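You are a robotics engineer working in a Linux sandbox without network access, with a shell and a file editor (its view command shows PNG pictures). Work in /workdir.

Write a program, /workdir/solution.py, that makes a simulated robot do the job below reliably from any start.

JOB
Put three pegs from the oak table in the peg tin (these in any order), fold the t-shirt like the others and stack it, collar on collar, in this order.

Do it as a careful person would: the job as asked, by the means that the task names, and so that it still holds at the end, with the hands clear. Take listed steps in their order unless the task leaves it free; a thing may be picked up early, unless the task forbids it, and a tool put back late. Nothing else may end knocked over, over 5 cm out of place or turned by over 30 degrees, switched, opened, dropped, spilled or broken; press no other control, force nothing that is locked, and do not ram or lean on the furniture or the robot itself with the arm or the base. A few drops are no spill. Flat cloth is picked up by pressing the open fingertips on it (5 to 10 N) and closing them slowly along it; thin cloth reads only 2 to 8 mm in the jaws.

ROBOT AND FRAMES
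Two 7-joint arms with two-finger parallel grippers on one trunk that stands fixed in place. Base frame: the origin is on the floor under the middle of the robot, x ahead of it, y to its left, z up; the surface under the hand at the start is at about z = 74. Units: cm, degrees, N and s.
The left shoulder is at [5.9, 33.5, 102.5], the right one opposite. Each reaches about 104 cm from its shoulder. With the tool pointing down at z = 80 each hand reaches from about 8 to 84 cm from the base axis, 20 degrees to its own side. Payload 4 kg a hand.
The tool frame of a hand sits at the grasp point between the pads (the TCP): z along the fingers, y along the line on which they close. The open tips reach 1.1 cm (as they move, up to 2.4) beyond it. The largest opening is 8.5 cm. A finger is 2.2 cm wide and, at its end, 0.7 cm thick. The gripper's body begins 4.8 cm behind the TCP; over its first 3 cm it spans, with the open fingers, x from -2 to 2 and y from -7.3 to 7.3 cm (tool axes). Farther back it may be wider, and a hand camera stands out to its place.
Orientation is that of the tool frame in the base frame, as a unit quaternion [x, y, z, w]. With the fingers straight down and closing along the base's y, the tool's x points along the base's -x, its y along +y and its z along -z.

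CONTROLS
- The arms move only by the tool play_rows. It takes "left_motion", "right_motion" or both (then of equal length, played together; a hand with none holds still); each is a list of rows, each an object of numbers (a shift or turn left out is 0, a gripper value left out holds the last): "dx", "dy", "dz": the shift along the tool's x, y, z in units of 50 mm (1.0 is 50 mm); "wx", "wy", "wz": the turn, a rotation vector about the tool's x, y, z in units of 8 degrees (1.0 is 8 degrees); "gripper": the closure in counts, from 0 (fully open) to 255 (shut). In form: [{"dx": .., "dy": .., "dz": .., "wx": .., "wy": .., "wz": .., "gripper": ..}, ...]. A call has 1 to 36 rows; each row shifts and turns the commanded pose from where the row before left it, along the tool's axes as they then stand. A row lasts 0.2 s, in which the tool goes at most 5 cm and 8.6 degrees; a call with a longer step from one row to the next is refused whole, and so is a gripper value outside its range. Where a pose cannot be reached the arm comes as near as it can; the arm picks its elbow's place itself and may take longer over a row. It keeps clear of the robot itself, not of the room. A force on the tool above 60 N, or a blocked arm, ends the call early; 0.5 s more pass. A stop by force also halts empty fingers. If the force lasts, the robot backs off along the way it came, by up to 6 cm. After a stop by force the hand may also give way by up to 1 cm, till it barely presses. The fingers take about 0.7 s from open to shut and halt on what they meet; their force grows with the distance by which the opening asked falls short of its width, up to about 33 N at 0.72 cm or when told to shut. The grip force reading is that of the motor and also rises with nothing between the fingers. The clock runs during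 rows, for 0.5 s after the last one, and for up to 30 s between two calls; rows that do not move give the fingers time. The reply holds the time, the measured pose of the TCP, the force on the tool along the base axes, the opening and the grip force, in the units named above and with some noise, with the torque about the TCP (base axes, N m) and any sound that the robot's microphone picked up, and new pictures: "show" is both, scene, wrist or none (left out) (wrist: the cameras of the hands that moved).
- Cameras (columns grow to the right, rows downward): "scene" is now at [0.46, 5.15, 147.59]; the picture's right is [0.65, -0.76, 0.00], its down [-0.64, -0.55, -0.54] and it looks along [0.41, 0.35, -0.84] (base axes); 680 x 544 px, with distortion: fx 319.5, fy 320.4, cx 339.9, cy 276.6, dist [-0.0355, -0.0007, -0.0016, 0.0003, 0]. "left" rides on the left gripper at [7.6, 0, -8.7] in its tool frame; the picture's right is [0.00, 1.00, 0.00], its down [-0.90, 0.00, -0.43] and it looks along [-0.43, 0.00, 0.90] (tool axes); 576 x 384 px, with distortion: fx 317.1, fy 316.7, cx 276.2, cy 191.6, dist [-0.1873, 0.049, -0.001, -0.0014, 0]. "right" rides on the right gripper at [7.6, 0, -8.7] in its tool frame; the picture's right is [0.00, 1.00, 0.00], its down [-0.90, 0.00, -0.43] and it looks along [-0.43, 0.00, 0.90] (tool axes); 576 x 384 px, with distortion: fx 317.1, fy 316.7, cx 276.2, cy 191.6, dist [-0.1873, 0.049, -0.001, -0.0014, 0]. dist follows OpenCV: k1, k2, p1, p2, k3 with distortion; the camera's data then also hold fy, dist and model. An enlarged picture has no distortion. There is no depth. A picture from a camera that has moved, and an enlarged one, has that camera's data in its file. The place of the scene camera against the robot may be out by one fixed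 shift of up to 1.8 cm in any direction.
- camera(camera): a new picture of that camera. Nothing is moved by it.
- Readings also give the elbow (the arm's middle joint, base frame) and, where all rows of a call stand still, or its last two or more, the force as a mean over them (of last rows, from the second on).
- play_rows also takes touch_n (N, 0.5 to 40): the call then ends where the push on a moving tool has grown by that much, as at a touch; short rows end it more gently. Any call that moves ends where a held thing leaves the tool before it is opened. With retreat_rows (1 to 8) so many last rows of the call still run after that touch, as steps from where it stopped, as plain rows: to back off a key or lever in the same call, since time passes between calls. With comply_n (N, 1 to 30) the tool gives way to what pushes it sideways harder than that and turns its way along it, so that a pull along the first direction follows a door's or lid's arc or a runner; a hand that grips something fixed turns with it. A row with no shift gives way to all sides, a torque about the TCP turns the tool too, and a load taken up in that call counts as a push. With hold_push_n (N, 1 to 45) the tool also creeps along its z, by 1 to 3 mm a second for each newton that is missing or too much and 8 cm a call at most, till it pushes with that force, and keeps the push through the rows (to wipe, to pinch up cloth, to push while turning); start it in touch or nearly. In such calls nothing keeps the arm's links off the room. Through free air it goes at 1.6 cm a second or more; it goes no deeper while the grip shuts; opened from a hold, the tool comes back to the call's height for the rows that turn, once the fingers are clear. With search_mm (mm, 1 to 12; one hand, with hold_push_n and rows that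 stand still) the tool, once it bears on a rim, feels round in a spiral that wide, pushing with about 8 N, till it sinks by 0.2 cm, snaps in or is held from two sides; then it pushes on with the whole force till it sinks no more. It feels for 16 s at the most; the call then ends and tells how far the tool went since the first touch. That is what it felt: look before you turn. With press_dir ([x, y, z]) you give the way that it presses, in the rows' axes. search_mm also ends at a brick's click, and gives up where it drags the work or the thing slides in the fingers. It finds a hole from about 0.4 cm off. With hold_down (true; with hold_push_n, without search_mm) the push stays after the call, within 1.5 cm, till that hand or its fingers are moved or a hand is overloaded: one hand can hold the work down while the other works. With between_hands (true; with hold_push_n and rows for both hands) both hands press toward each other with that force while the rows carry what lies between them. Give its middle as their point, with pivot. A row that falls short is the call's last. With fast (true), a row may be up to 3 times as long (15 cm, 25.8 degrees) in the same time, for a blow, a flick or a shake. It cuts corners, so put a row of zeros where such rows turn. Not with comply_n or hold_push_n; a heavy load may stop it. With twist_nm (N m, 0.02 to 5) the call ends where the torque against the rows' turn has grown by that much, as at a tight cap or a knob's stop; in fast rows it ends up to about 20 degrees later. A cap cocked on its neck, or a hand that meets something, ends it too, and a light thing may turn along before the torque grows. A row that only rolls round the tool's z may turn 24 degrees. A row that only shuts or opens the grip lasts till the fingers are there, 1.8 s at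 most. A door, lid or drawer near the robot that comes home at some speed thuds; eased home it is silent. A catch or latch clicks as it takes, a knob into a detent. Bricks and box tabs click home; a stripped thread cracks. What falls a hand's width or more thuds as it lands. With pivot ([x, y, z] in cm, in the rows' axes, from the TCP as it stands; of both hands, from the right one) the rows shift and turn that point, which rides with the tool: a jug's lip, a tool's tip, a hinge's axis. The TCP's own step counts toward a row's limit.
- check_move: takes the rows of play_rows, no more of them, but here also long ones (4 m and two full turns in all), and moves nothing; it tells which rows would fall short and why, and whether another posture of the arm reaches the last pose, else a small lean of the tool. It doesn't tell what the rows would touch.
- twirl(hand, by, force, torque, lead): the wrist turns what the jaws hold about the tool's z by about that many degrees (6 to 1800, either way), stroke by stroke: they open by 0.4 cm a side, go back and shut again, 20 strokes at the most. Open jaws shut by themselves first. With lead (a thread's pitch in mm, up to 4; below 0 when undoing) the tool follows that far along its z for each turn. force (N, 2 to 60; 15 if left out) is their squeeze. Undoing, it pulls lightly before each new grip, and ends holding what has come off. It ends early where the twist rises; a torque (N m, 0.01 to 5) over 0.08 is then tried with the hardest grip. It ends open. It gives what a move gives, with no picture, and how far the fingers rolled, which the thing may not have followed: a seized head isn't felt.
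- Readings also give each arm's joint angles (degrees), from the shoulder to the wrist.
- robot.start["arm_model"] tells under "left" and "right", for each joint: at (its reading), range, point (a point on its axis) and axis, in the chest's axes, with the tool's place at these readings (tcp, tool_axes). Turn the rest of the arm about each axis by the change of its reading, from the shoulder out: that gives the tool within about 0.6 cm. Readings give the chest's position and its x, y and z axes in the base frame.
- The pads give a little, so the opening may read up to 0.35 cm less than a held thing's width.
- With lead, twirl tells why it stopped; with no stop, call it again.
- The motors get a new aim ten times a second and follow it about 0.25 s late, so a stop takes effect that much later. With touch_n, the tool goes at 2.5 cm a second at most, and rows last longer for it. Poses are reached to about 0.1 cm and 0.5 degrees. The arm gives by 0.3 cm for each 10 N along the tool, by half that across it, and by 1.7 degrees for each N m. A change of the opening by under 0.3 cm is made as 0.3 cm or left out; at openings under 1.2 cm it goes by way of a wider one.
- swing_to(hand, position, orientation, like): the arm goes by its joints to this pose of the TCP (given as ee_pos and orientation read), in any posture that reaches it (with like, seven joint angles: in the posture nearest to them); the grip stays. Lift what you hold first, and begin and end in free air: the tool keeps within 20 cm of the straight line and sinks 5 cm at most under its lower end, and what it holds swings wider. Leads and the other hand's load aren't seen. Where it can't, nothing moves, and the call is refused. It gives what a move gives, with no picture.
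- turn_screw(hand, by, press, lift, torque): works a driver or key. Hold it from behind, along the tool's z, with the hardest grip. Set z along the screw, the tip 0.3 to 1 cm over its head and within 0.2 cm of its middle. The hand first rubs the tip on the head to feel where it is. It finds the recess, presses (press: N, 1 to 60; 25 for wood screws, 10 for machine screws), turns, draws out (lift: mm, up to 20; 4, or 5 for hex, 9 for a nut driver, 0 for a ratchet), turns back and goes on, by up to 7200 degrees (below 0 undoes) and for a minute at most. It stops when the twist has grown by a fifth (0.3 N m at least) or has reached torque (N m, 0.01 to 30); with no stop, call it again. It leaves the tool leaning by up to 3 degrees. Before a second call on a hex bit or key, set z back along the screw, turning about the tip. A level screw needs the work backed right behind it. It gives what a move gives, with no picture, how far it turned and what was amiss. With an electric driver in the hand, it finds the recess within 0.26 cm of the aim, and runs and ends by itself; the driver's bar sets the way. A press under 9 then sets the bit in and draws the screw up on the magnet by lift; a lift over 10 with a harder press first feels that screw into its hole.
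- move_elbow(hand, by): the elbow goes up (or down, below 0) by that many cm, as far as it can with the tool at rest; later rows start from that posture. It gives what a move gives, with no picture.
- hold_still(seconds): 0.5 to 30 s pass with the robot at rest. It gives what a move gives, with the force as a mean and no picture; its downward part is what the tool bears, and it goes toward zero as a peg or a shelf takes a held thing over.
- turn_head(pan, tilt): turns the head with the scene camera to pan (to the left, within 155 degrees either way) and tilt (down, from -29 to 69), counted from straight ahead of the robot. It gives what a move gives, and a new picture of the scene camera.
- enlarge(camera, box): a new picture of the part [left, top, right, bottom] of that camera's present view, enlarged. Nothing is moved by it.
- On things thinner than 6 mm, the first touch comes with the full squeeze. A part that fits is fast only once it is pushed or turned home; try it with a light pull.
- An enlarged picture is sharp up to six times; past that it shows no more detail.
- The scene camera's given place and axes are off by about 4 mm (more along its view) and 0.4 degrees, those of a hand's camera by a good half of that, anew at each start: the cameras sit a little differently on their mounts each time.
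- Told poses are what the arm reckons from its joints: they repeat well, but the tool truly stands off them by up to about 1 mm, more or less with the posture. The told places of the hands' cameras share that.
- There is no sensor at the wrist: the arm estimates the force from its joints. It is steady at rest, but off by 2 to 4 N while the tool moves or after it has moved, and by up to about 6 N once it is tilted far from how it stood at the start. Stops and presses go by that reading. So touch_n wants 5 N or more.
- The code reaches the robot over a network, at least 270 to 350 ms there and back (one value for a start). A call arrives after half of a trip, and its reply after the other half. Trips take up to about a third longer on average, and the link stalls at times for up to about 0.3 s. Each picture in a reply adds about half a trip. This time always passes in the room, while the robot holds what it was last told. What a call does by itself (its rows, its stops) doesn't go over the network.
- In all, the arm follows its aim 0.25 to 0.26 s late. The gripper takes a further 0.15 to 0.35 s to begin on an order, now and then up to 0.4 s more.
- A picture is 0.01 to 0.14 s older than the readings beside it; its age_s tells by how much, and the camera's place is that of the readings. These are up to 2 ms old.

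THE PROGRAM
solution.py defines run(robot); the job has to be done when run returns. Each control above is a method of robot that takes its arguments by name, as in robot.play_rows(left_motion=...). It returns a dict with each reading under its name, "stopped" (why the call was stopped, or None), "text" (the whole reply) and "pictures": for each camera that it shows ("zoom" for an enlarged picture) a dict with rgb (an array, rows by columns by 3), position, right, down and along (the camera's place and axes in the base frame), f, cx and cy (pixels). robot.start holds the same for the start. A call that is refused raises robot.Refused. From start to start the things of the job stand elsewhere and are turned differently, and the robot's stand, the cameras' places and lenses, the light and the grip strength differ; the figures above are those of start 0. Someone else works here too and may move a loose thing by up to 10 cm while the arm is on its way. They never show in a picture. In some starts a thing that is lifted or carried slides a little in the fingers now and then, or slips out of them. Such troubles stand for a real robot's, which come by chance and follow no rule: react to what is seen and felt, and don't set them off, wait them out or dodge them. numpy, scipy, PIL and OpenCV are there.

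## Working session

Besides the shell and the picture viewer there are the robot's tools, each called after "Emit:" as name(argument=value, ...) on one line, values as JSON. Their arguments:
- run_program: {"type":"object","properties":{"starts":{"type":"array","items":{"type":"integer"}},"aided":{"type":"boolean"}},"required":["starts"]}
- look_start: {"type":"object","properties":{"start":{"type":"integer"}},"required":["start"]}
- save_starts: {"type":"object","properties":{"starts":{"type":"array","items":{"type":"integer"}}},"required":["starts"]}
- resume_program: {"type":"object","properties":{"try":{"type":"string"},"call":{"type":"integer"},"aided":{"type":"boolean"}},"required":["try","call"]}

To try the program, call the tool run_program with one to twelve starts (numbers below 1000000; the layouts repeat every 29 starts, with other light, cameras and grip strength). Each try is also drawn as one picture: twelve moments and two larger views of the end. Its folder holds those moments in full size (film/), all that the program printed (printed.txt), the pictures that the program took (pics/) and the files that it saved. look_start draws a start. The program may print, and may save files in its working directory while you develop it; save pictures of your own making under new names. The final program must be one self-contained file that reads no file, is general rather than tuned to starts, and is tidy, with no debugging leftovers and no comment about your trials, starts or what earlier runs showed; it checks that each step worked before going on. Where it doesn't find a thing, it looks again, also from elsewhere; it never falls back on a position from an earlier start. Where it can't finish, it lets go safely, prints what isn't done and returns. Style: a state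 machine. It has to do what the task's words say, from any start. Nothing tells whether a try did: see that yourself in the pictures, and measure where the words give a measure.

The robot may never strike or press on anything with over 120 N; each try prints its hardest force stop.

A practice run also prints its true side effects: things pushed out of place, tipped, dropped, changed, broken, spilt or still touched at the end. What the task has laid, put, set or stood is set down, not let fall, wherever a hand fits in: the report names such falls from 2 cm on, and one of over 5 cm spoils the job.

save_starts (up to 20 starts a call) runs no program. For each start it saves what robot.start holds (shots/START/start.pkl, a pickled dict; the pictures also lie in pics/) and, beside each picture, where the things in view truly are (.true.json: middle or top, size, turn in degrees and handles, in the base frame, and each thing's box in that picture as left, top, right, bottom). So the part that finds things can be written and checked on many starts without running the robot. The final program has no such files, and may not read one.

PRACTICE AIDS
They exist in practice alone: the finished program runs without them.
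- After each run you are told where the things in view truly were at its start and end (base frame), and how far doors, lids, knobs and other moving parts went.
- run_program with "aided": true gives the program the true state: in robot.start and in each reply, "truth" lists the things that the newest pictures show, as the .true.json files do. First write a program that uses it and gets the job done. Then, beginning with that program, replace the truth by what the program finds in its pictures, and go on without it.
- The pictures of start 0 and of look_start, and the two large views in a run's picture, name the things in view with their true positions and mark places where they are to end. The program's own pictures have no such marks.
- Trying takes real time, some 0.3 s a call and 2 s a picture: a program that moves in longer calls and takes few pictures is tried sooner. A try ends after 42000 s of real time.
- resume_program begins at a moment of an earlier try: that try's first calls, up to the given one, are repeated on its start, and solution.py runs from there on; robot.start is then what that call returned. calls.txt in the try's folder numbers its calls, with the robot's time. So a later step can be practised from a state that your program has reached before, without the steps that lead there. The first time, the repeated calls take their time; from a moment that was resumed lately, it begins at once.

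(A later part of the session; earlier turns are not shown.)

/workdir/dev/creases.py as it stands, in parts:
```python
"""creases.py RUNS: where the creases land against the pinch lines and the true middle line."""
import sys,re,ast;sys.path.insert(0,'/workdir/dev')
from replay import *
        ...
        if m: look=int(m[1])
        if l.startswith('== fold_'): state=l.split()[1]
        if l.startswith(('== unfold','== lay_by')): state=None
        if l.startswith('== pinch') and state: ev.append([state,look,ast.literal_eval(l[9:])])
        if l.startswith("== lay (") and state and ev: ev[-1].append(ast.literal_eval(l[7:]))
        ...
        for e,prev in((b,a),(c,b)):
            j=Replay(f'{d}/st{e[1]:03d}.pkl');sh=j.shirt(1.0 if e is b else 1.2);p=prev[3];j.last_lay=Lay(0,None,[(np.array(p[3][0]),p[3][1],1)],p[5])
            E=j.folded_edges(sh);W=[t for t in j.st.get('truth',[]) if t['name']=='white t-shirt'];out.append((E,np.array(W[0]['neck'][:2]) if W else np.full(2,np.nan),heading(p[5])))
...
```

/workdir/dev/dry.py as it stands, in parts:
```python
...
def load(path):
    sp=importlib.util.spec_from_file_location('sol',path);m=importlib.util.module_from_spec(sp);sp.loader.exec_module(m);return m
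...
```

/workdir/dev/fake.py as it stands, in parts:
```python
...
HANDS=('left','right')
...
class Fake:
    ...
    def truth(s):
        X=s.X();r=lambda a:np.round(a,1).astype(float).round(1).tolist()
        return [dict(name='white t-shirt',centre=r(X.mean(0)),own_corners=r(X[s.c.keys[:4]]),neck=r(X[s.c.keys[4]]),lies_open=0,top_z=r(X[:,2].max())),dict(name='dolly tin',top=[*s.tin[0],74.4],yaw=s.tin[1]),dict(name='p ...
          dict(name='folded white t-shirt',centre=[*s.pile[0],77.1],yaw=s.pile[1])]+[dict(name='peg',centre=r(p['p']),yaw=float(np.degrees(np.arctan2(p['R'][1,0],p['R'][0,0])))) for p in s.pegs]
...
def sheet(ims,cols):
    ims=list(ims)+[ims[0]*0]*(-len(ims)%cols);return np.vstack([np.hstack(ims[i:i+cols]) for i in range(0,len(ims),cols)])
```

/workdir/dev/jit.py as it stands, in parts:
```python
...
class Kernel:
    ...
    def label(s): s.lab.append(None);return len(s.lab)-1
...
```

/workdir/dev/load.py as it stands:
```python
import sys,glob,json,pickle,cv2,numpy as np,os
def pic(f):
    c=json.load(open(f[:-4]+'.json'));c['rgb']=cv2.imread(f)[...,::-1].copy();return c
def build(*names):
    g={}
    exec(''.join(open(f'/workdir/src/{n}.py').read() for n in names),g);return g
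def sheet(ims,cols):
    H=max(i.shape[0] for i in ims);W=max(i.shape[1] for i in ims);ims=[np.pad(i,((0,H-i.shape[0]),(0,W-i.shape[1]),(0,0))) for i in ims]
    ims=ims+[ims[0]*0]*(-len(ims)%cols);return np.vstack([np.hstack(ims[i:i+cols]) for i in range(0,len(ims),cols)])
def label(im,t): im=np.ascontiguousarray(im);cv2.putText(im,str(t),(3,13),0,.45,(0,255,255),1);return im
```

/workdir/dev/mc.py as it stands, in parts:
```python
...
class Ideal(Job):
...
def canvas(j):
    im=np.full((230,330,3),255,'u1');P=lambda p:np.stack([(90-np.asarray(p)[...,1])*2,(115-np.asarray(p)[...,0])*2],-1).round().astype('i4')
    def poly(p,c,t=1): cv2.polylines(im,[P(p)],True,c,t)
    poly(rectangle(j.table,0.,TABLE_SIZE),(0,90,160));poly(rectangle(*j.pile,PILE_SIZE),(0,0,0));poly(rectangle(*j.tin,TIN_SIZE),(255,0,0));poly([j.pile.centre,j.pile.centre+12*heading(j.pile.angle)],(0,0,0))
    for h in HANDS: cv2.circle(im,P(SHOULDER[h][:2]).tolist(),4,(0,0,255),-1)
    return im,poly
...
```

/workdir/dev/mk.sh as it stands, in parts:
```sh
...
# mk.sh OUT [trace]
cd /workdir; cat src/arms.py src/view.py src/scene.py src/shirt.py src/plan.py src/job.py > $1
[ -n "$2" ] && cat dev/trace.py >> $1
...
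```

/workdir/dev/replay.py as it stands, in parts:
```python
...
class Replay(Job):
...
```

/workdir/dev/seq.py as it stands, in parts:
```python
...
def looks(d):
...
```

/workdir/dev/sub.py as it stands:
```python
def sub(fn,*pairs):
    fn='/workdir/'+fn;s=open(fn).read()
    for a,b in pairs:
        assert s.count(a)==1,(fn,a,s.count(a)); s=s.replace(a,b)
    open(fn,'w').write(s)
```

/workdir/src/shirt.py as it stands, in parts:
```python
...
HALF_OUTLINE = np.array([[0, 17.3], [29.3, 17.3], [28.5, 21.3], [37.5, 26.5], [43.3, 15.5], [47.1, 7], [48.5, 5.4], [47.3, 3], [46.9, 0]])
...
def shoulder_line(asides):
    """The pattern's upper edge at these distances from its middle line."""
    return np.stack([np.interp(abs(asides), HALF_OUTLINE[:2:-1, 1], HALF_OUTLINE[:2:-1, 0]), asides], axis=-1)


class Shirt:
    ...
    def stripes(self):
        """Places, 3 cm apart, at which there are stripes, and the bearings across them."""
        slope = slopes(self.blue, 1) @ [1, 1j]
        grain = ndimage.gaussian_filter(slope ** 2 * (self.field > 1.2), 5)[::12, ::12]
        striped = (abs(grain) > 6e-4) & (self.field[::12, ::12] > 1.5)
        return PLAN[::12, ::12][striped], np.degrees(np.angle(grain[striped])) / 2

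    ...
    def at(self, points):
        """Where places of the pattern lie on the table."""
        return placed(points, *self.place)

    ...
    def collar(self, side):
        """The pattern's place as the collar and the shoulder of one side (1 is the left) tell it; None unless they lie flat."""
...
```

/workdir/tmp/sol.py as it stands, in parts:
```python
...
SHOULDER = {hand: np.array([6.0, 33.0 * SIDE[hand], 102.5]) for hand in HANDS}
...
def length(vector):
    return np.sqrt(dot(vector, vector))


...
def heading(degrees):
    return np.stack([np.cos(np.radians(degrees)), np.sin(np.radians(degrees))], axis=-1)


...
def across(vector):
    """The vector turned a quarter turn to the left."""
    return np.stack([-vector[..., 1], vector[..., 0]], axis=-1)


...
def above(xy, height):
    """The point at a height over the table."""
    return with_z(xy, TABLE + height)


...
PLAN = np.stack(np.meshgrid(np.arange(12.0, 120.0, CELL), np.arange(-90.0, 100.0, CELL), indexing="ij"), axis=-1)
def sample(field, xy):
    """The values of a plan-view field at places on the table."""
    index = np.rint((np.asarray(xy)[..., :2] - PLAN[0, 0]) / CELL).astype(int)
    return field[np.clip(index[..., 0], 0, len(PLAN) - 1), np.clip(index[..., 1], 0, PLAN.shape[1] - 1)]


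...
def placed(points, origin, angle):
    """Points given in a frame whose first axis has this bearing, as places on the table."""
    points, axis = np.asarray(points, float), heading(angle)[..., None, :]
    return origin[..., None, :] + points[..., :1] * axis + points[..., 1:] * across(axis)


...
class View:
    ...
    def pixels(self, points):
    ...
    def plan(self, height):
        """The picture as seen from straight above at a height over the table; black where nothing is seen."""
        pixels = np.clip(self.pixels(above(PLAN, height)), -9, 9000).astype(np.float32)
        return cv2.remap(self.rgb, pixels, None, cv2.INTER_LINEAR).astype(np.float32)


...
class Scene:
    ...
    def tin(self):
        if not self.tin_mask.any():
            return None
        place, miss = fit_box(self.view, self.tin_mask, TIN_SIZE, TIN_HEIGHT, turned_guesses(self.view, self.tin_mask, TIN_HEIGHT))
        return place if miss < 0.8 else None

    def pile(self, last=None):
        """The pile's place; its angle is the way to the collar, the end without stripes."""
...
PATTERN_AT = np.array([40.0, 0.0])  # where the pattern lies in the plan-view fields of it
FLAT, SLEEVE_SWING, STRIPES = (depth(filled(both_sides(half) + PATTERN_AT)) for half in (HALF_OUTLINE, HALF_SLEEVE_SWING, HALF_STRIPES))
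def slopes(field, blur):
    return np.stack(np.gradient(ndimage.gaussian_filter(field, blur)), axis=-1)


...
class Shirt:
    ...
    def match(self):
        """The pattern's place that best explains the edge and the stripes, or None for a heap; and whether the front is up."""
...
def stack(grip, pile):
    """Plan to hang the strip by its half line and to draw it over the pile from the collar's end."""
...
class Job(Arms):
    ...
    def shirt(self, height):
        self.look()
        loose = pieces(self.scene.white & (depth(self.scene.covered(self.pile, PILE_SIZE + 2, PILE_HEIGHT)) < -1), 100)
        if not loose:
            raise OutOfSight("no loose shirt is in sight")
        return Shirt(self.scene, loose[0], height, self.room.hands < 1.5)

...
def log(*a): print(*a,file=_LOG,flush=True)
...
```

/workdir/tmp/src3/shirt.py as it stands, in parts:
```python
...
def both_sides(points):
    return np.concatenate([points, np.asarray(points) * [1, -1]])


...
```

View /workdir/runs/019_start122/film.png

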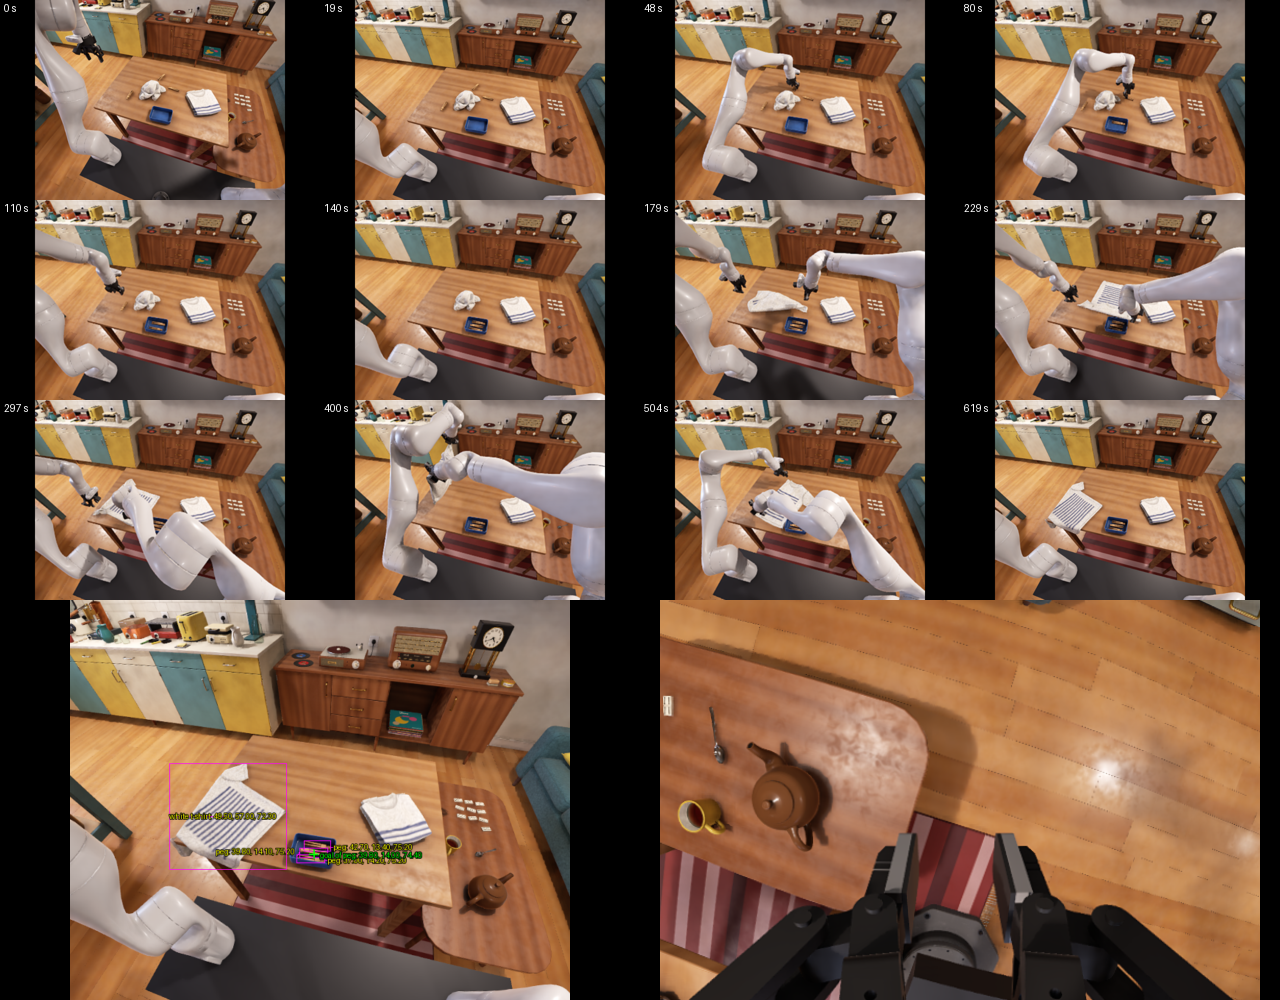

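View /workdir/tmp/a.png

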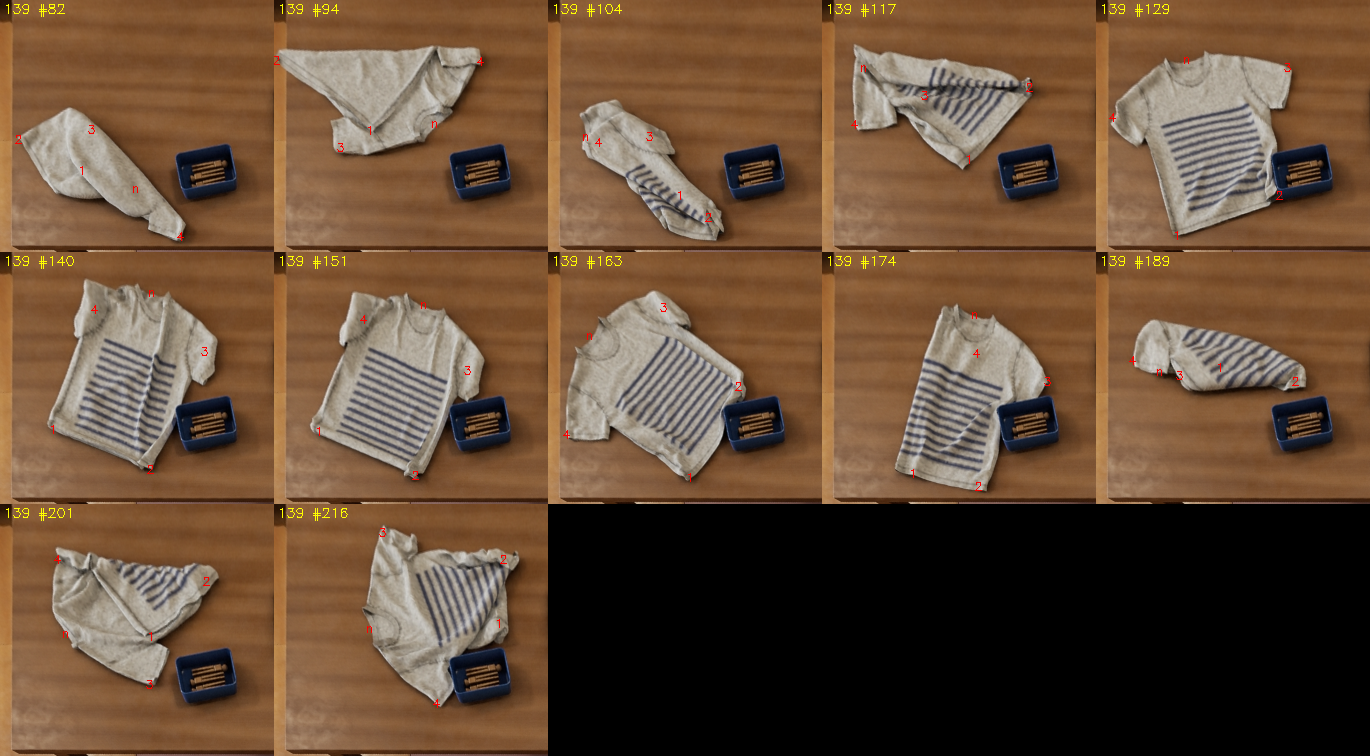

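```bash
cd /workdir; export OMP_NUM_THREADS=1 OPENBLAS_NUM_THREADS=1; grep -n "HIDDEN" dev/fake.py | head -3 | cut -c1-600; cat > tmp/lay_all.py <<'E'
import sys;sys.path.insert(0,'/workdir/dev')
from mc import *
ims=[]
for L in range(29):
    j=Ideal(L);b=heading(j.pile.angle);end=j.pile.centre-8.9*b
    f=lambda run,z:max(length(above(end+run*b+w*5.65*across(b),z)-SHOULDER[h]) for h,w in zip(HANDS,(1,-1)))
    print(L,'table',j.table.round(),'pile',j.pile.centre.round(),round(j.pile.angle),'tin',j.tin.centre.round(),'reach start %.0f end %.0f'%(f(20.75,25),f(0,5.5)))
    im,poly=canvas(j);cv2.putText(im,str(L),(3,18),0,.7,(0,0,0),2);ims.append(cv2.resize(im,None,fx=.7,fy=.7,interpolation=cv2.INTER_AREA))
cv2.imwrite('tmp/a.png',sheet(ims,6))
E
python tmp/lay_all.py; python dev/creases.py runs/019_*; NOTIN=1 python dev/mc.py 2 0 6 23 4 | sort -n; python tmp/lay_all.py >/dev/null
```

```text
39:HIDDEN={10:dict(pile=((73,-14),-95)),18:dict(tin=((74.8,41.7),35)),23:dict(pile=((68,-14),-93),tin=((52.5,17),100)),27:dict(pile=((66,-17),-68),tin=((41,-11),110))}
50:        cwd=os.getcwd();os.chdir('/workdir');T=things(L);os.chdir(cwd);g=lambda n:[t for t in T if t['name']==n];hid=HIDDEN.get(L,{})
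0 table [57. 27.] pile [53.  4.] -1 tin [31.  2.] reach start 67 end 55
1 table [ 64. -19.] pile [ 64. -53.] 3 tin [ 41. -53.] reach start 106 end 97
2 table [ 58. -22.] pile [ 61. -53.] 12 tin [ 38. -56.] reach start 102 end 96
3 table [65. 23.] pile [ 69. -10.] 9 tin [ 45. -14.] reach start 82 end 70
4 table [63.  7.] pile [ 65. -24.] 14 tin [ 36. -22.] reach start 85 end 76
5 table [57. 27.] pile [66.  2.] -19 tin [36.  1.] reach start 79 end 64
6 table [69. 18.] pile [ 61. -13.] 29 tin [40. 14.] reach start 72 end 68
7 table [58.  0.] pile [ 52. -21.] 2 tin [ 29. -28.] reach start 75 end 66
8 table [68.  1.] pile [ 64. -33.] -2 tin [ 44. -24.] reach start 93 end 81
9 table [ 58. -13.] pile [ 59. -46.] -4 tin [ 65. -25.] reach start 99 end 88
10 table [67. 20.] pile [ 73. -14.] -5 tin [ 51. -15.] reach start 90 end 75
11 table [67.  1.] pile [ 65. -29.] -9 tin [60. -8.] reach start 93 end 79
12 table [59. -4.] pile [ 64. -31.] 26 tin [ 36. -23.] reach start 85 end 82
13 table [57.  2.] pile [ 57. -31.] 3 tin [ 34. -14.] reach start 85 end 76
14 table [58. -4.] pile [ 59. -23.] 14 tin [ 36. -39.] reach start 79 end 72
15 table [62.  1.] pile [ 68. -18.] -10 tin [ 41. -19.] reach start 88 end 73
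16 table [60. -2.] pile [ 56. -33.] -12 tin [ 31. -24.] reach start 89 end 76
17 table [62.  1.] pile [ 59. -25.] -12 tin [ 35. -26.] reach start 86 end 72
18 table [59.  9.] pile [48. 36.] 205 tin [75. 42.] reach start 74 end 94
19 table [58. -2.] pile [ 57. -37.] -8 tin [ 33. -26.] reach start 91 end 79
20 table [58.  3.] pile [ 56. -29.] -5 tin [ 32. -33.] reach start 85 end 73
21 table [58. -2.] pile [ 56. -34.] 25 tin [ 30. -36.] reach start 81 end 80
22 table [70.  7.] pile [ 64. -27.] -3 tin [50.  0.] reach start 89 end 77
23 table [72. 22.] pile [ 68. -14.] -3 tin [52. 17.] reach start 85 end 71
24 table [58. -4.] pile [ 49. -37.] 11 tin [ 43. -10.] reach start 82 end 77
25 table [58. -7.] pile [ 63. -38.] -18 tin [ 36. -33.] reach start 99 end 84
26 table [57. 27.] pile [55. -4.] -6 tin [33.  5.] reach start 70 end 56
27 table [62. 10.] pile [ 66. -17.] 22 tin [ 41. -11.] reach start 80 end 73
28 table [69. 12.] pile [ 67. -19.] 9 tin [ 46. -16.] reach start 85 end 74
019_start117 neck-crease1 9.2 pinch2-crease1 18.7 width med 19.7 ends [19.5 19.3 20.1] neck from crease1 10.7 crease2 9.6
019_start120 neck-crease1 9.5 pinch2-crease1 19.0 width med 20.2 ends [19.4 20.4 20.1] neck from crease1 10.6 crease2 9.9
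019_start126 neck-crease1 12.8 pinch2-crease1 19.9 width med 19.8 ends [19.6 19.7 20.5] neck from crease1 13.3 crease2 7.3
019_start130 neck-crease1 7.7 pinch2-crease1 18.2 width med 19.3 ends [19.4 19.3 19.2] neck from crease1 8.0 crease2 11.0
0 ok 6 turn -58 | end0 pair2 side5 first6 second1 stack4 3s
0 ok 6 turn -67 | end0 pair2 side2 first7 second2 stack6 3s
4 ok 6 turn -34 | end0 pair1 side2 first4 second0 stack5 3s
4 ok 6 turn 11 | end0 pair1 side1 first2 second1 stack4 4s
6 ok 6 turn -111 | end0 pair1 side2 first5 second0 stack7 3s
6 ok 6 turn -19 | end0 pair1 side4 first3 second1 stack4 4s
23 ok 6 turn -82 | end0 pair1 side2 first4 second1 stack5 2s
23 ok 6 turn -86 | end0 pair1 side3 first4 second0 stack5 3s
```

View /workdir/tmp/a.png

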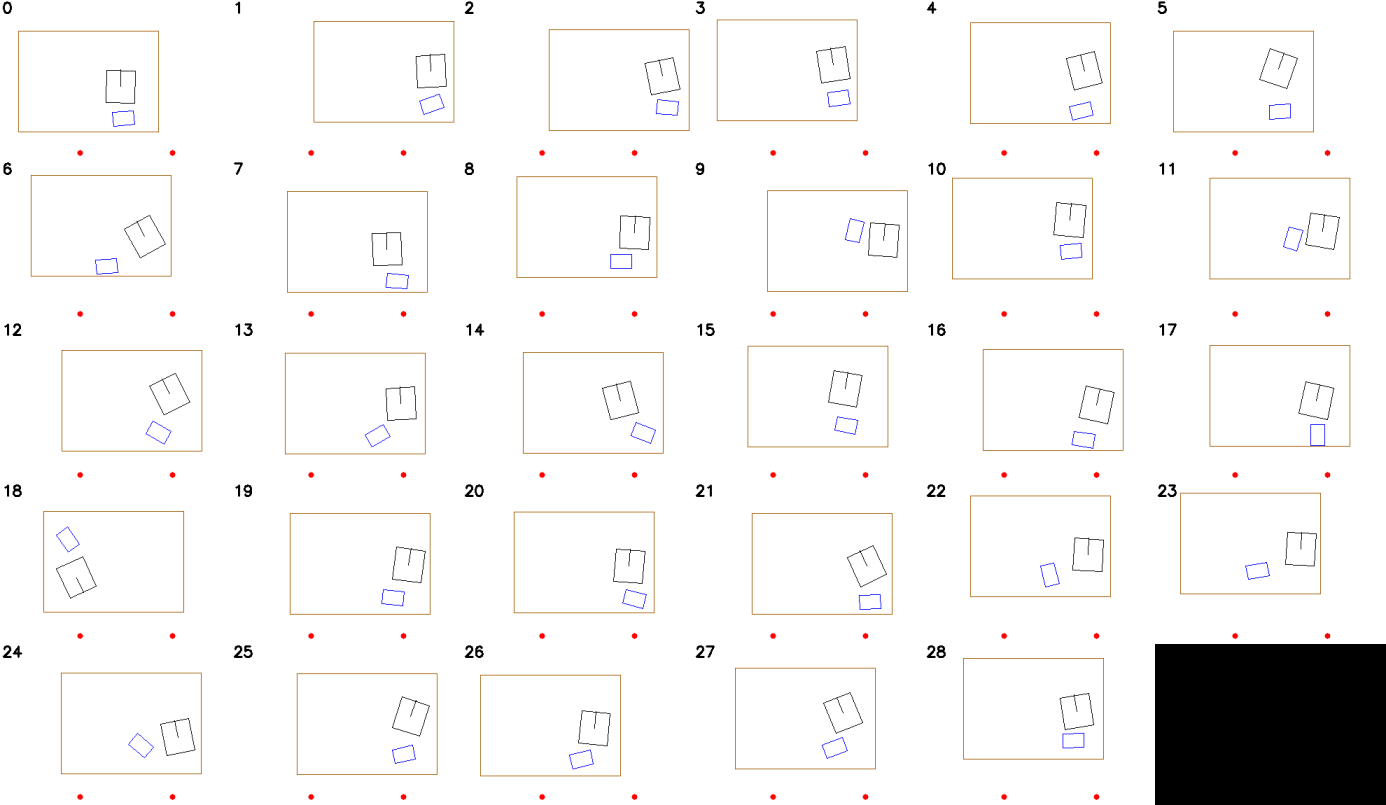

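```bash
cd /workdir; export OMP_NUM_THREADS=1 OPENBLAS_NUM_THREADS=1; cat dev/data.py | head -40; ls runs | tr '\n' ' '; cat > dev/cache_looks.py <<'E'
"""cache_looks.py: list the recorded looks at a loose shirt, with the truth."""
import sys,re,os;sys.path.insert(0,'/workdir/dev')
from load import *
out=[]
for d in sorted(glob.glob('runs/0*')):
    if int(d[5:8])<13 or not os.path.exists(d+'/log.txt'): continue
    L=open(d+'/log.txt').read().split('\n')
    for i,l in enumerate(L):
        m=re.match(r'#(\d+) enlarge',l)
        if m and any('match' in x for x in L[i+1:i+3]):
            f=f'{d}/st{int(m[1]):03d}.pkl'
            if not os.path.exists(f): continue
            s=pickle.load(open(f,'rb'))
            W=[t for t in s.get('truth',[]) if t['name']=='white t-shirt']
            if W and 'job' in s: out.append((f,W[0]))
pickle.dump(out,open('tmp/looks.pkl','wb'));print(len(out))
E
python dev/cache_looks.py
```

```text
"""data.py: collect the pictures of the loose shirt with their truth into tmp/data.pkl"""
from load import *
import re
globals().update(build('arms','view','scene','shirt'))
from fake import TABLES
def collect(d):
    s0=int(d.split('start')[1]);out=[];last=None
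    for f in sorted(glob.glob(d+'/st*.pkl')):
        s=pickle.load(open(f,'rb'));z=s['pictures'].get('zoom')
        if not z or z['f']>900 or s['left_ee_pos'][1]<70 or s['right_ee_pos'][1]>-70: continue
        t=[t for t in s.get('truth',[]) if t['name']=='white t-shirt']
        if not t or t[0]['lies_open']<.2 or t[0]['own_corners']==last: continue
        last=t[0]['own_corners'];job=s.get('job',{})
        out.append(dict(name=f"{d[6:8]}.{s0}#{int(f[-7:-4])}",pic=z,correction=job.get('correction',np.zeros(3)),table=job.get('table',np.add(TABLES[s0%29],[36,-50.])),keys=np.array(last+[t[0]['neck']]),open=t[0]['lies_open']))
    return out
if __name__=='__main__':
    D=sum((collect(d) for p in sys.argv[1:] for d in sorted(glob.glob(f'runs/{p}_*'))),[]);keep=[]
    for e in D:
        S=Scene(View(e['pic'],e['correction']),e['table']);pile=S.pile()
        m=pieces(S.white&(depth(S.covered(pile,PILE_SIZE+2,PILE_HEIGHT))<-1) if pile else S.white,100)
        if m and (sample(m[0],e['keys'].mean(0)) or m[0].sum()>9000) and e['keys'][:,2].mean()<77.5: keep.append(dict(e,pile=pile and tuple(pile)))
    pickle.dump(keep,open('tmp/data.pkl','wb'));print(len(D),len(keep))
003_start0 004_start20 005_start0 005_start1 005_start18 005_start2 005_start22 005_start23 005_start24 005_start26 005_start3 005_start5 005_start6 005_start9 006_start13 006_start14 006_start17 006_start19 006_start20 006_start7 007_start16 007_start17 007_start19 007_start20 007_start21 007_start7 008_start16 008_start17 008_start19 008_start20 008_start21 008_start7 009_start13 009_start16 009_start17 009_start19 009_start20 009_start7 010_start7 011_start19 012_start12 012_start14 012_start15 012_start21 012_start25 012_start8 013_start29 013_start32 013_start36 013_start41 013_start43 013_start48 014_start41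 014_start48 014_start58 014_start59 014_start60 014_start62 014_start63 014_start64 014_start67 014_start68 014_start69 014_start71 015_start110 015_start116 015_start74 015_start75 015_start76 015_start78 015_start80 015_start81 015_start82 015_start84 015_start85 015_start86 016_start30 016_start35 016_start39 016_start51 016_start52 016_start70 017_start36 018_start36 019_start117 019_start120 019_start122 019_start126 019_start130 019_start139 165
```

```bash
cd /workdir; export OMP_NUM_THREADS=1 OPENBLAS_NUM_THREADS=1; cat > dev/t_face.py <<'E'
import sys;sys.path.insert(0,'/workdir/dev')
from replay import *
def one(a):
    f,W=a
    try: j=Replay(f);sh=j.shirt(0.4)
    except Exception as e: return None
    if not sh.place: return None
    c=np.array(W['own_corners'])[:,:2];q=c[[0,1,2,3]];area=sum(q[i,0]*q[(i+1)%4,1]-q[i,1]*q[(i+1)%4,0] for i in range(4))/2
    inner=sh.field>1.5;out=[]
    sl=slopes(sh.blue,1)@[1,1j];ss=slopes(sh.shade,1)@[1,1j]
    for g in (sl**2,-sl*ss,ss**2):
        grain=ndimage.gaussian_filter(g*(sh.field>1.2),5)[::12,::12];P=PLAN[::12,::12];m=sh.field[::12,::12]>1.5
        loc=placed(P[m]-sh.place.centre,PATTERN_AT,-sh.place.angle);w=(sample(STRIPES,loc)>-1)
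        v=np.sort((grain[m]*np.exp(-2j*np.radians(sh.place.angle))).real[w])[::-1]
        out.append(v[6]*1e4 if len(v)>6 else 0)
    rgb=np.median(j.scene.plan[sh.mask],axis=0)
    return f[5:-4].replace('_start','.').replace('/st','#'),round(area),W['lies_open'],bool(sh.face_up),np.round(out,1).tolist(),rgb.round().tolist()
if __name__=='__main__':
    from multiprocessing import Pool
    R=[r for r in Pool(2).map(one,pickle.load(open('tmp/looks.pkl','rb'))) if r]
    for r in sorted(R,key=lambda r:r[4][0]): print(*r)
E
time python dev/t_face.py
```

```text
013.43#078 -65 0.61 False [0.0, 0.0, 0.2] [218.0, 205.0, 185.0]
019.139#094 135 0.58 False [0.0, 1.5, 0.6] [171.0, 162.0, 148.0]
013.36#086 -1413 0.72 False [0.1, 0.1, 0.7] [208.0, 185.0, 164.0]
016.35#077 -237 0.57 False [0.1, 0.0, 0.4] [190.0, 171.0, 154.0]
016.51#075 -1293 0.7 False [0.1, 0.1, 0.9] [178.0, 169.0, 157.0]
016.70#075 -184 0.57 False [0.1, -0.0, 0.4] [236.0, 224.0, 211.0]
019.117#104 -1420 0.82 False [0.1, 0.1, 0.2] [245.0, 231.0, 210.0]
019.126#106 -817 0.76 False [0.1, 0.2, 3.1] [217.0, 207.0, 197.0]
016.30#075 -187 0.53 False [0.2, 1.4, 2.9] [189.0, 181.0, 171.0]
019.117#176 -1352 0.9 False [0.2, 0.1, 0.9] [245.0, 231.0, 211.0]
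016.52#083 -1467 0.76 False [0.3, 1.0, 0.9] [211.0, 196.0, 177.0]
019.117#140 -1383 0.92 False [0.3, 0.1, 1.7] [244.0, 230.0, 209.0]
019.117#080 -291 0.6 False [0.7, 0.2, 5.7] [245.0, 231.0, 211.0]
019.120#090 27 0.52 False [0.8, -0.4, 2.8] [223.0, 206.0, 192.0]
016.52#164 -403 0.62 False [2.2, -0.2, 7.4] [206.0, 192.0, 173.0]
019.117#209 124 0.53 False [4.7, 20.9, 97.0] [239.0, 224.0, 204.0]
019.139#201 -276 0.57 False [5.0, -1.7, 43.2] [160.0, 150.0, 136.0]
019.117#127 752 0.73 False [5.6, 23.2, 96.3] [242.0, 227.0, 208.0]
019.117#092 1425 0.71 False [5.7, 22.5, 107.0] [244.0, 230.0, 210.0]
019.117#126 752 0.73 False [5.7, 23.4, 96.3] [242.0, 227.0, 207.0]
019.117#165 1462 0.77 False [5.8, 24.4, 100.5] [243.0, 229.0, 210.0]
019.117#199 935 0.78 True [6.2, 25.6, 105.3] [239.0, 224.0, 204.0]
019.117#188 1176 0.86 True [6.4, 24.4, 104.9] [240.0, 225.0, 205.0]
016.52#190 1090 0.82 True [6.5, 23.7, 111.7] [200.0, 185.0, 165.0]
019.117#153 1366 0.92 True [7.1, 26.3, 104.8] [241.0, 226.0, 206.0]
016.52#178 1037 0.82 True [7.5, 27.5, 120.6] [199.0, 183.0, 163.0]
019.117#115 1462 0.95 True [7.8, 28.3, 108.9] [243.0, 229.0, 209.0]
016.52#200 1137 0.81 True [7.9, 26.6, 128.6] [199.0, 182.0, 162.0]
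016.52#104 1533 0.95 True [8.0, 36.4, 146.9] [204.0, 189.0, 170.0]
013.29#129 807 0.72 True [9.3, 40.4, 208.4] [198.0, 180.0, 157.0]
016.70#087 1248 0.78 True [9.3, 33.8, 152.1] [231.0, 219.0, 206.0]
019.139#117 498 0.54 True [9.4, 37.5, 151.3] [159.0, 149.0, 135.0]
016.70#105 1234 0.82 True [9.6, 36.0, 182.0] [231.0, 220.0, 206.0]
016.39#097 1497 0.94 True [10.2, 40.2, 165.9] [210.0, 197.0, 184.0]
016.52#127 1364 0.88 True [10.4, 35.4, 141.6] [200.0, 184.0, 164.0]
013.29#156 612 0.4 True [10.5, 42.4, 185.9] [195.0, 178.0, 155.0]
016.70#118 1332 0.87 True [10.5, 36.4, 138.1] [232.0, 220.0, 207.0]
016.70#152 636 0.71 True [10.7, 36.6, 131.7] [233.0, 221.0, 209.0]
016.70#175 95 0.54 True [10.7, 37.4, 129.7] [230.0, 218.0, 206.0]
016.39#086 1466 0.77 True [10.8, 38.7, 144.6] [208.0, 196.0, 182.0]
016.70#165 863 0.77 True [10.8, 38.3, 142.4] [234.0, 222.0, 210.0]
016.52#151 1379 0.92 True [10.9, 38.9, 140.1] [203.0, 188.0, 170.0]
019.122#086 1387 0.72 True [10.9, 37.6, 127.5] [219.0, 218.0, 212.0]
019.122#099 1353 0.72 True [11.1, 37.0, 130.4] [219.0, 218.0, 212.0]
016.70#142 295 0.57 True [11.2, 38.5, 133.8] [230.0, 218.0, 206.0]
016.70#141 295 0.57 True [11.4, 38.6, 134.0] [230.0, 218.0, 206.0]
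016.35#088 1428 0.75 True [11.9, 45.3, 178.6] [183.0, 163.0, 146.0]
013.43#091 1473 0.74 True [12.1, 45.0, 172.0] [216.0, 203.0, 184.0]
016.52#139 1208 0.88 True [12.1, 39.5, 147.2] [201.0, 185.0, 167.0]
013.36#099 1406 0.9 True [12.3, 46.9, 185.4] [204.0, 181.0, 162.0]
016.70#131 1010 0.77 True [12.3, 40.6, 136.5] [232.0, 220.0, 207.0]
016.52#116 1537 0.95 True [12.4, 41.3, 138.6] [205.0, 191.0, 174.0]
019.122#155 32 0.49 True [13.2, 37.9, 108.7] [218.0, 217.0, 212.0]
019.122#156 32 0.49 True [13.2, 38.0, 108.7] [218.0, 217.0, 212.0]
019.120#149 3 0.53 True [13.5, 49.3, 133.7] [207.0, 188.0, 175.0]
016.35#149 57 0.52 True [13.6, 47.7, 171.8] [183.0, 163.0, 147.0]
016.35#101 1580 0.95 True [13.7, 49.1, 187.1] [180.0, 160.0, 143.0]
019.139#163 1181 0.88 True [13.9, 47.6, 176.2] [164.0, 156.0, 144.0]
016.35#139 797 0.76 True [14.0, 49.6, 176.6] [187.0, 168.0, 151.0]
013.43#127 718 0.72 True [14.1, 48.2, 172.6] [215.0, 202.0, 184.0]
019.139#129 1417 0.92 True [14.4, 47.7, 165.6] [166.0, 157.0, 144.0]
013.43#137 118 0.55 True [14.5, 47.2, 165.7] [212.0, 199.0, 182.0]
013.43#101 1498 0.83 True [14.6, 48.8, 173.9] [212.0, 198.0, 180.0]
019.122#146 800 0.73 True [14.6, 40.5, 118.6] [221.0, 220.0, 214.0]
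016.51#109 157 0.53 True [14.9, 48.1, 152.6] [170.0, 161.0, 150.0]
019.120#102 1354 0.72 True [14.9, 47.0, 155.7] [215.0, 198.0, 185.0]
016.52#094 1483 0.91 True [15.0, 50.0, 158.7] [200.0, 184.0, 164.0]
016.35#114 749 0.74 True [15.1, 52.8, 198.0] [185.0, 165.0, 148.0]
013.32#098 127 0.58 True [15.3, 50.2, 161.6] [214.0, 202.0, 186.0]
016.35#127 1446 0.92 True [15.3, 52.5, 184.4] [182.0, 162.0, 145.0]
016.35#115 749 0.74 True [15.4, 53.3, 197.7] [185.0, 165.0, 148.0]
013.43#113 1447 0.92 True [15.6, 52.0, 172.0] [212.0, 198.0, 179.0]
019.139#216 885 0.71 True [15.7, 48.8, 157.5] [156.0, 146.0, 132.0]
019.122#168 769 0.73 True [15.9, 42.7, 122.2] [217.0, 216.0, 210.0]
019.120#139 761 0.75 True [16.3, 50.3, 153.9] [214.0, 196.0, 183.0]
013.32#142 194 0.56 True [16.8, 51.6, 159.3] [214.0, 202.0, 188.0]
013.41#090 366 0.64 True [16.8, 41.5, 103.9] [228.0, 219.0, 211.0]
013.36#110 698 0.76 True [17.0, 56.3, 190.3] [202.0, 179.0, 159.0]
016.51#099 824 0.76 True [17.0, 53.8, 165.3] [175.0, 165.0, 154.0]
019.139#140 1104 0.84 True [17.0, 56.5, 176.5] [154.0, 143.0, 129.0]
013.41#103 1432 0.9 True [17.2, 43.7, 123.0] [229.0, 220.0, 213.0]
016.39#120 115 0.51 True [17.3, 50.2, 154.7] [201.0, 188.0, 175.0]
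019.122#122 1499 0.95 True [17.4, 45.1, 124.0] [218.0, 216.0, 211.0]
013.29#182 1578 0.76 True [17.6, 57.0, 200.6] [200.0, 182.0, 160.0]
013.32#132 879 0.78 True [17.6, 53.3, 166.7] [215.0, 203.0, 188.0]
019.130#099 717 0.71 True [17.6, 44.6, 114.8] [207.0, 200.0, 198.0]
019.120#114 1418 0.78 True [17.7, 49.9, 159.4] [208.0, 190.0, 176.0]
013.41#115 1471 0.72 True [17.8, 42.5, 112.6] [227.0, 218.0, 210.0]
019.130#110 200 0.5 True [18.2, 45.3, 110.6] [208.0, 200.0, 199.0]
017.36#004 194 0.54 True [18.3, 55.5, 183.8] [196.0, 173.0, 154.0]
013.36#119 194 0.54 True [18.4, 56.0, 184.1] [196.0, 173.0, 154.0]
019.122#110 1438 0.77 True [18.5, 56.8, 186.2] [210.0, 208.0, 202.0]
016.51#088 1329 0.92 True [18.6, 56.3, 167.3] [169.0, 159.0, 147.0]
018.36#004 194 0.54 True [18.6, 56.3, 178.6] [198.0, 176.0, 157.0]
019.126#118 1010 0.81 True [18.6, 49.0, 137.0] [214.0, 204.0, 197.0]
019.139#151 1011 0.84 True [18.7, 56.2, 176.5] [158.0, 148.0, 135.0]
019.122#182 745 0.73 True [18.8, 51.8, 146.5] [217.0, 215.0, 209.0]
019.122#183 745 0.73 True [18.8, 51.5, 145.8] [217.0, 215.0, 209.0]
019.122#134 1422 0.92 True [18.9, 52.9, 148.7] [216.0, 214.0, 208.0]
013.29#168 1536 0.94 True [19.2, 62.5, 188.0] [200.0, 182.0, 160.0]
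019.122#206 1559 0.77 True [19.3, 50.5, 134.7] [220.0, 219.0, 213.0]
019.126#140 230 0.52 True [19.7, 52.3, 142.7] [209.0, 199.0, 191.0]
019.130#087 1133 0.85 True [19.8, 49.2, 128.9] [207.0, 199.0, 197.0]
019.120#127 1401 0.94 True [20.0, 53.2, 159.1] [219.0, 202.0, 190.0]
013.32#120 1367 0.86 True [20.1, 60.7, 188.1] [210.0, 197.0, 182.0]
016.39#109 717 0.76 True [20.3, 51.9, 159.1] [207.0, 194.0, 180.0]
016.30#132 211 0.52 True [20.5, 59.6, 153.4] [182.0, 173.0, 166.0]
016.30#124 753 0.74 True [20.6, 59.7, 162.5] [184.0, 176.0, 167.0]
019.122#194 471 0.7 True [20.9, 56.7, 154.0] [219.0, 218.0, 212.0]
016.30#088 1377 0.72 True [21.1, 60.1, 198.3] [191.0, 183.0, 175.0]
019.139#174 697 0.72 True [21.2, 63.4, 184.9] [155.0, 144.0, 131.0]
019.126#130 906 0.76 True [22.7, 53.9, 140.8] [215.0, 205.0, 196.0]
013.32#109 1428 0.75 True [24.8, 65.3, 181.2] [212.0, 200.0, 185.0]
016.30#100 1487 0.78 True [26.1, 67.4, 236.1] [183.0, 174.0, 167.0]
016.30#111 1536 0.96 True [28.3, 73.1, 189.7] [196.0, 188.0, 180.0]
real	1m24.022s
user	2m40.905s
sys	0m2.747s
```

```bash
cd /workdir; export OMP_NUM_THREADS=1 OPENBLAS_NUM_THREADS=1; python - <<'E'
import sys;sys.path.insert(0,'dev')
from sub import sub
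sub('src/shirt.py',('''        """Places, 3 cm apart, at which there are stripes, and the bearings across them."""
        slope = slopes(self.blue, 1) @ [1, 1j]
        grain = ndimage.gaussian_filter(slope ** 2 * (self.field > 1.2), 5)[::12, ::12]
        striped = (abs(grain) > 6e-4) & (self.field[::12, ::12] > 1.5)
''','''        """Places, 3 cm apart, at which there are stripes, and the bearings across them. A stripe is both darker and bluer."""
        bluer, darker = (slopes(field, 1) @ [1, 1j] * (self.field > 1.2) for field in (self.blue, -self.shade))
        strength, grain = (ndimage.gaussian_filter(bluer * other, 5)[::12, ::12] for other in (darker.conj(), darker))
        striped = (np.minimum(strength.real, abs(grain)) > 1e-3) & (self.field[::12, ::12] > 1.5)
'''))
E
python dev/t_face.py | awk '{print $1,$2,$3,$4,$6}' | awk '($4=="True" && $5+0<10) || ($4=="False" && $5+0>3)'; cat > dev/folds.py <<'E'
"""folds.py RUNS: the looks before and after each first fold, with the pinches and the fitted collar."""
import sys,re,ast;sys.path.insert(0,'/workdir/dev')
from replay import *
def draw(f,pin,nxt=None,px=5.5):
    j=Replay(f);sh=j.shirt(.4);c=sh.centre;a=sh.place.angle if sh.place else 0.
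    u,v=np.meshgrid(np.arange(30,-30,-1/px),np.arange(30,-30,-1/px),indexing='ij');P=placed(np.stack([u,v],-1).reshape(-1,2),c,a).reshape(*u.shape,2)
    V=j.scene.view;im=cv2.remap(V.rgb[...,::-1].copy(),V.pixels(above(P,.5)).astype('f4'),None,cv2.INTER_LINEAR)
    T=lambda q:((30-placed(np.array(q).reshape(-1,2)-c,np.zeros(2),-a))[:,::-1]*px).round().astype('i4')
    if sh.place: cv2.polylines(im,[T(sh.at(both_sides(HALF_OUTLINE)))],True,(0,200,0),1)
    for s,col in((1,(255,0,0)),(-1,(255,0,255))):
        k=sh.place and sh.collar(s)
        if k: cv2.polylines(im,[T(placed(shoulder_line(s*np.arange(-8,13,.7)),*k))],False,col,1)
    if pin:
        for w in(1,-1): cv2.circle(im,T(np.array(pin[1])+w*pin[3]/2*heading(pin[2]))[0].tolist(),3,(0,0,255),-1)
    for t in j.st.get('truth',[]):
        if t['name']=='white t-shirt':
            for k,p in zip('1234n',t['own_corners']+[t['neck']]): cv2.putText(im,k,(T(p[:2])[0]+[-4,4]).tolist(),0,.4,(0,0,255),1)
    return label(im,f[5:-4].replace('_start','.').replace('/st','#'))
ims=[]
for d in sys.argv[1:]:
    state=None;ev=[];look=None
    for l in open(d+'/log.txt'):
        m=re.match(r'#(\d+) enlarge',l)
        if m: look=int(m[1])
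        if l.startswith('== fold_'): state=l.split()[1]
        if l.startswith(('== unfold','== lay_by')): state=None
        if l.startswith('== pinch') and state: ev.append([state,look,ast.literal_eval(l[9:])])
    ims+=[draw(f'{d}/st{e[1]:03d}.pkl',e[2]) for e in ev[-3:]]
cv2.imwrite('tmp/a.png',sheet(ims,3))
E
python dev/folds.py runs/019_start{126,130,120}
```

```text
(no output)
```

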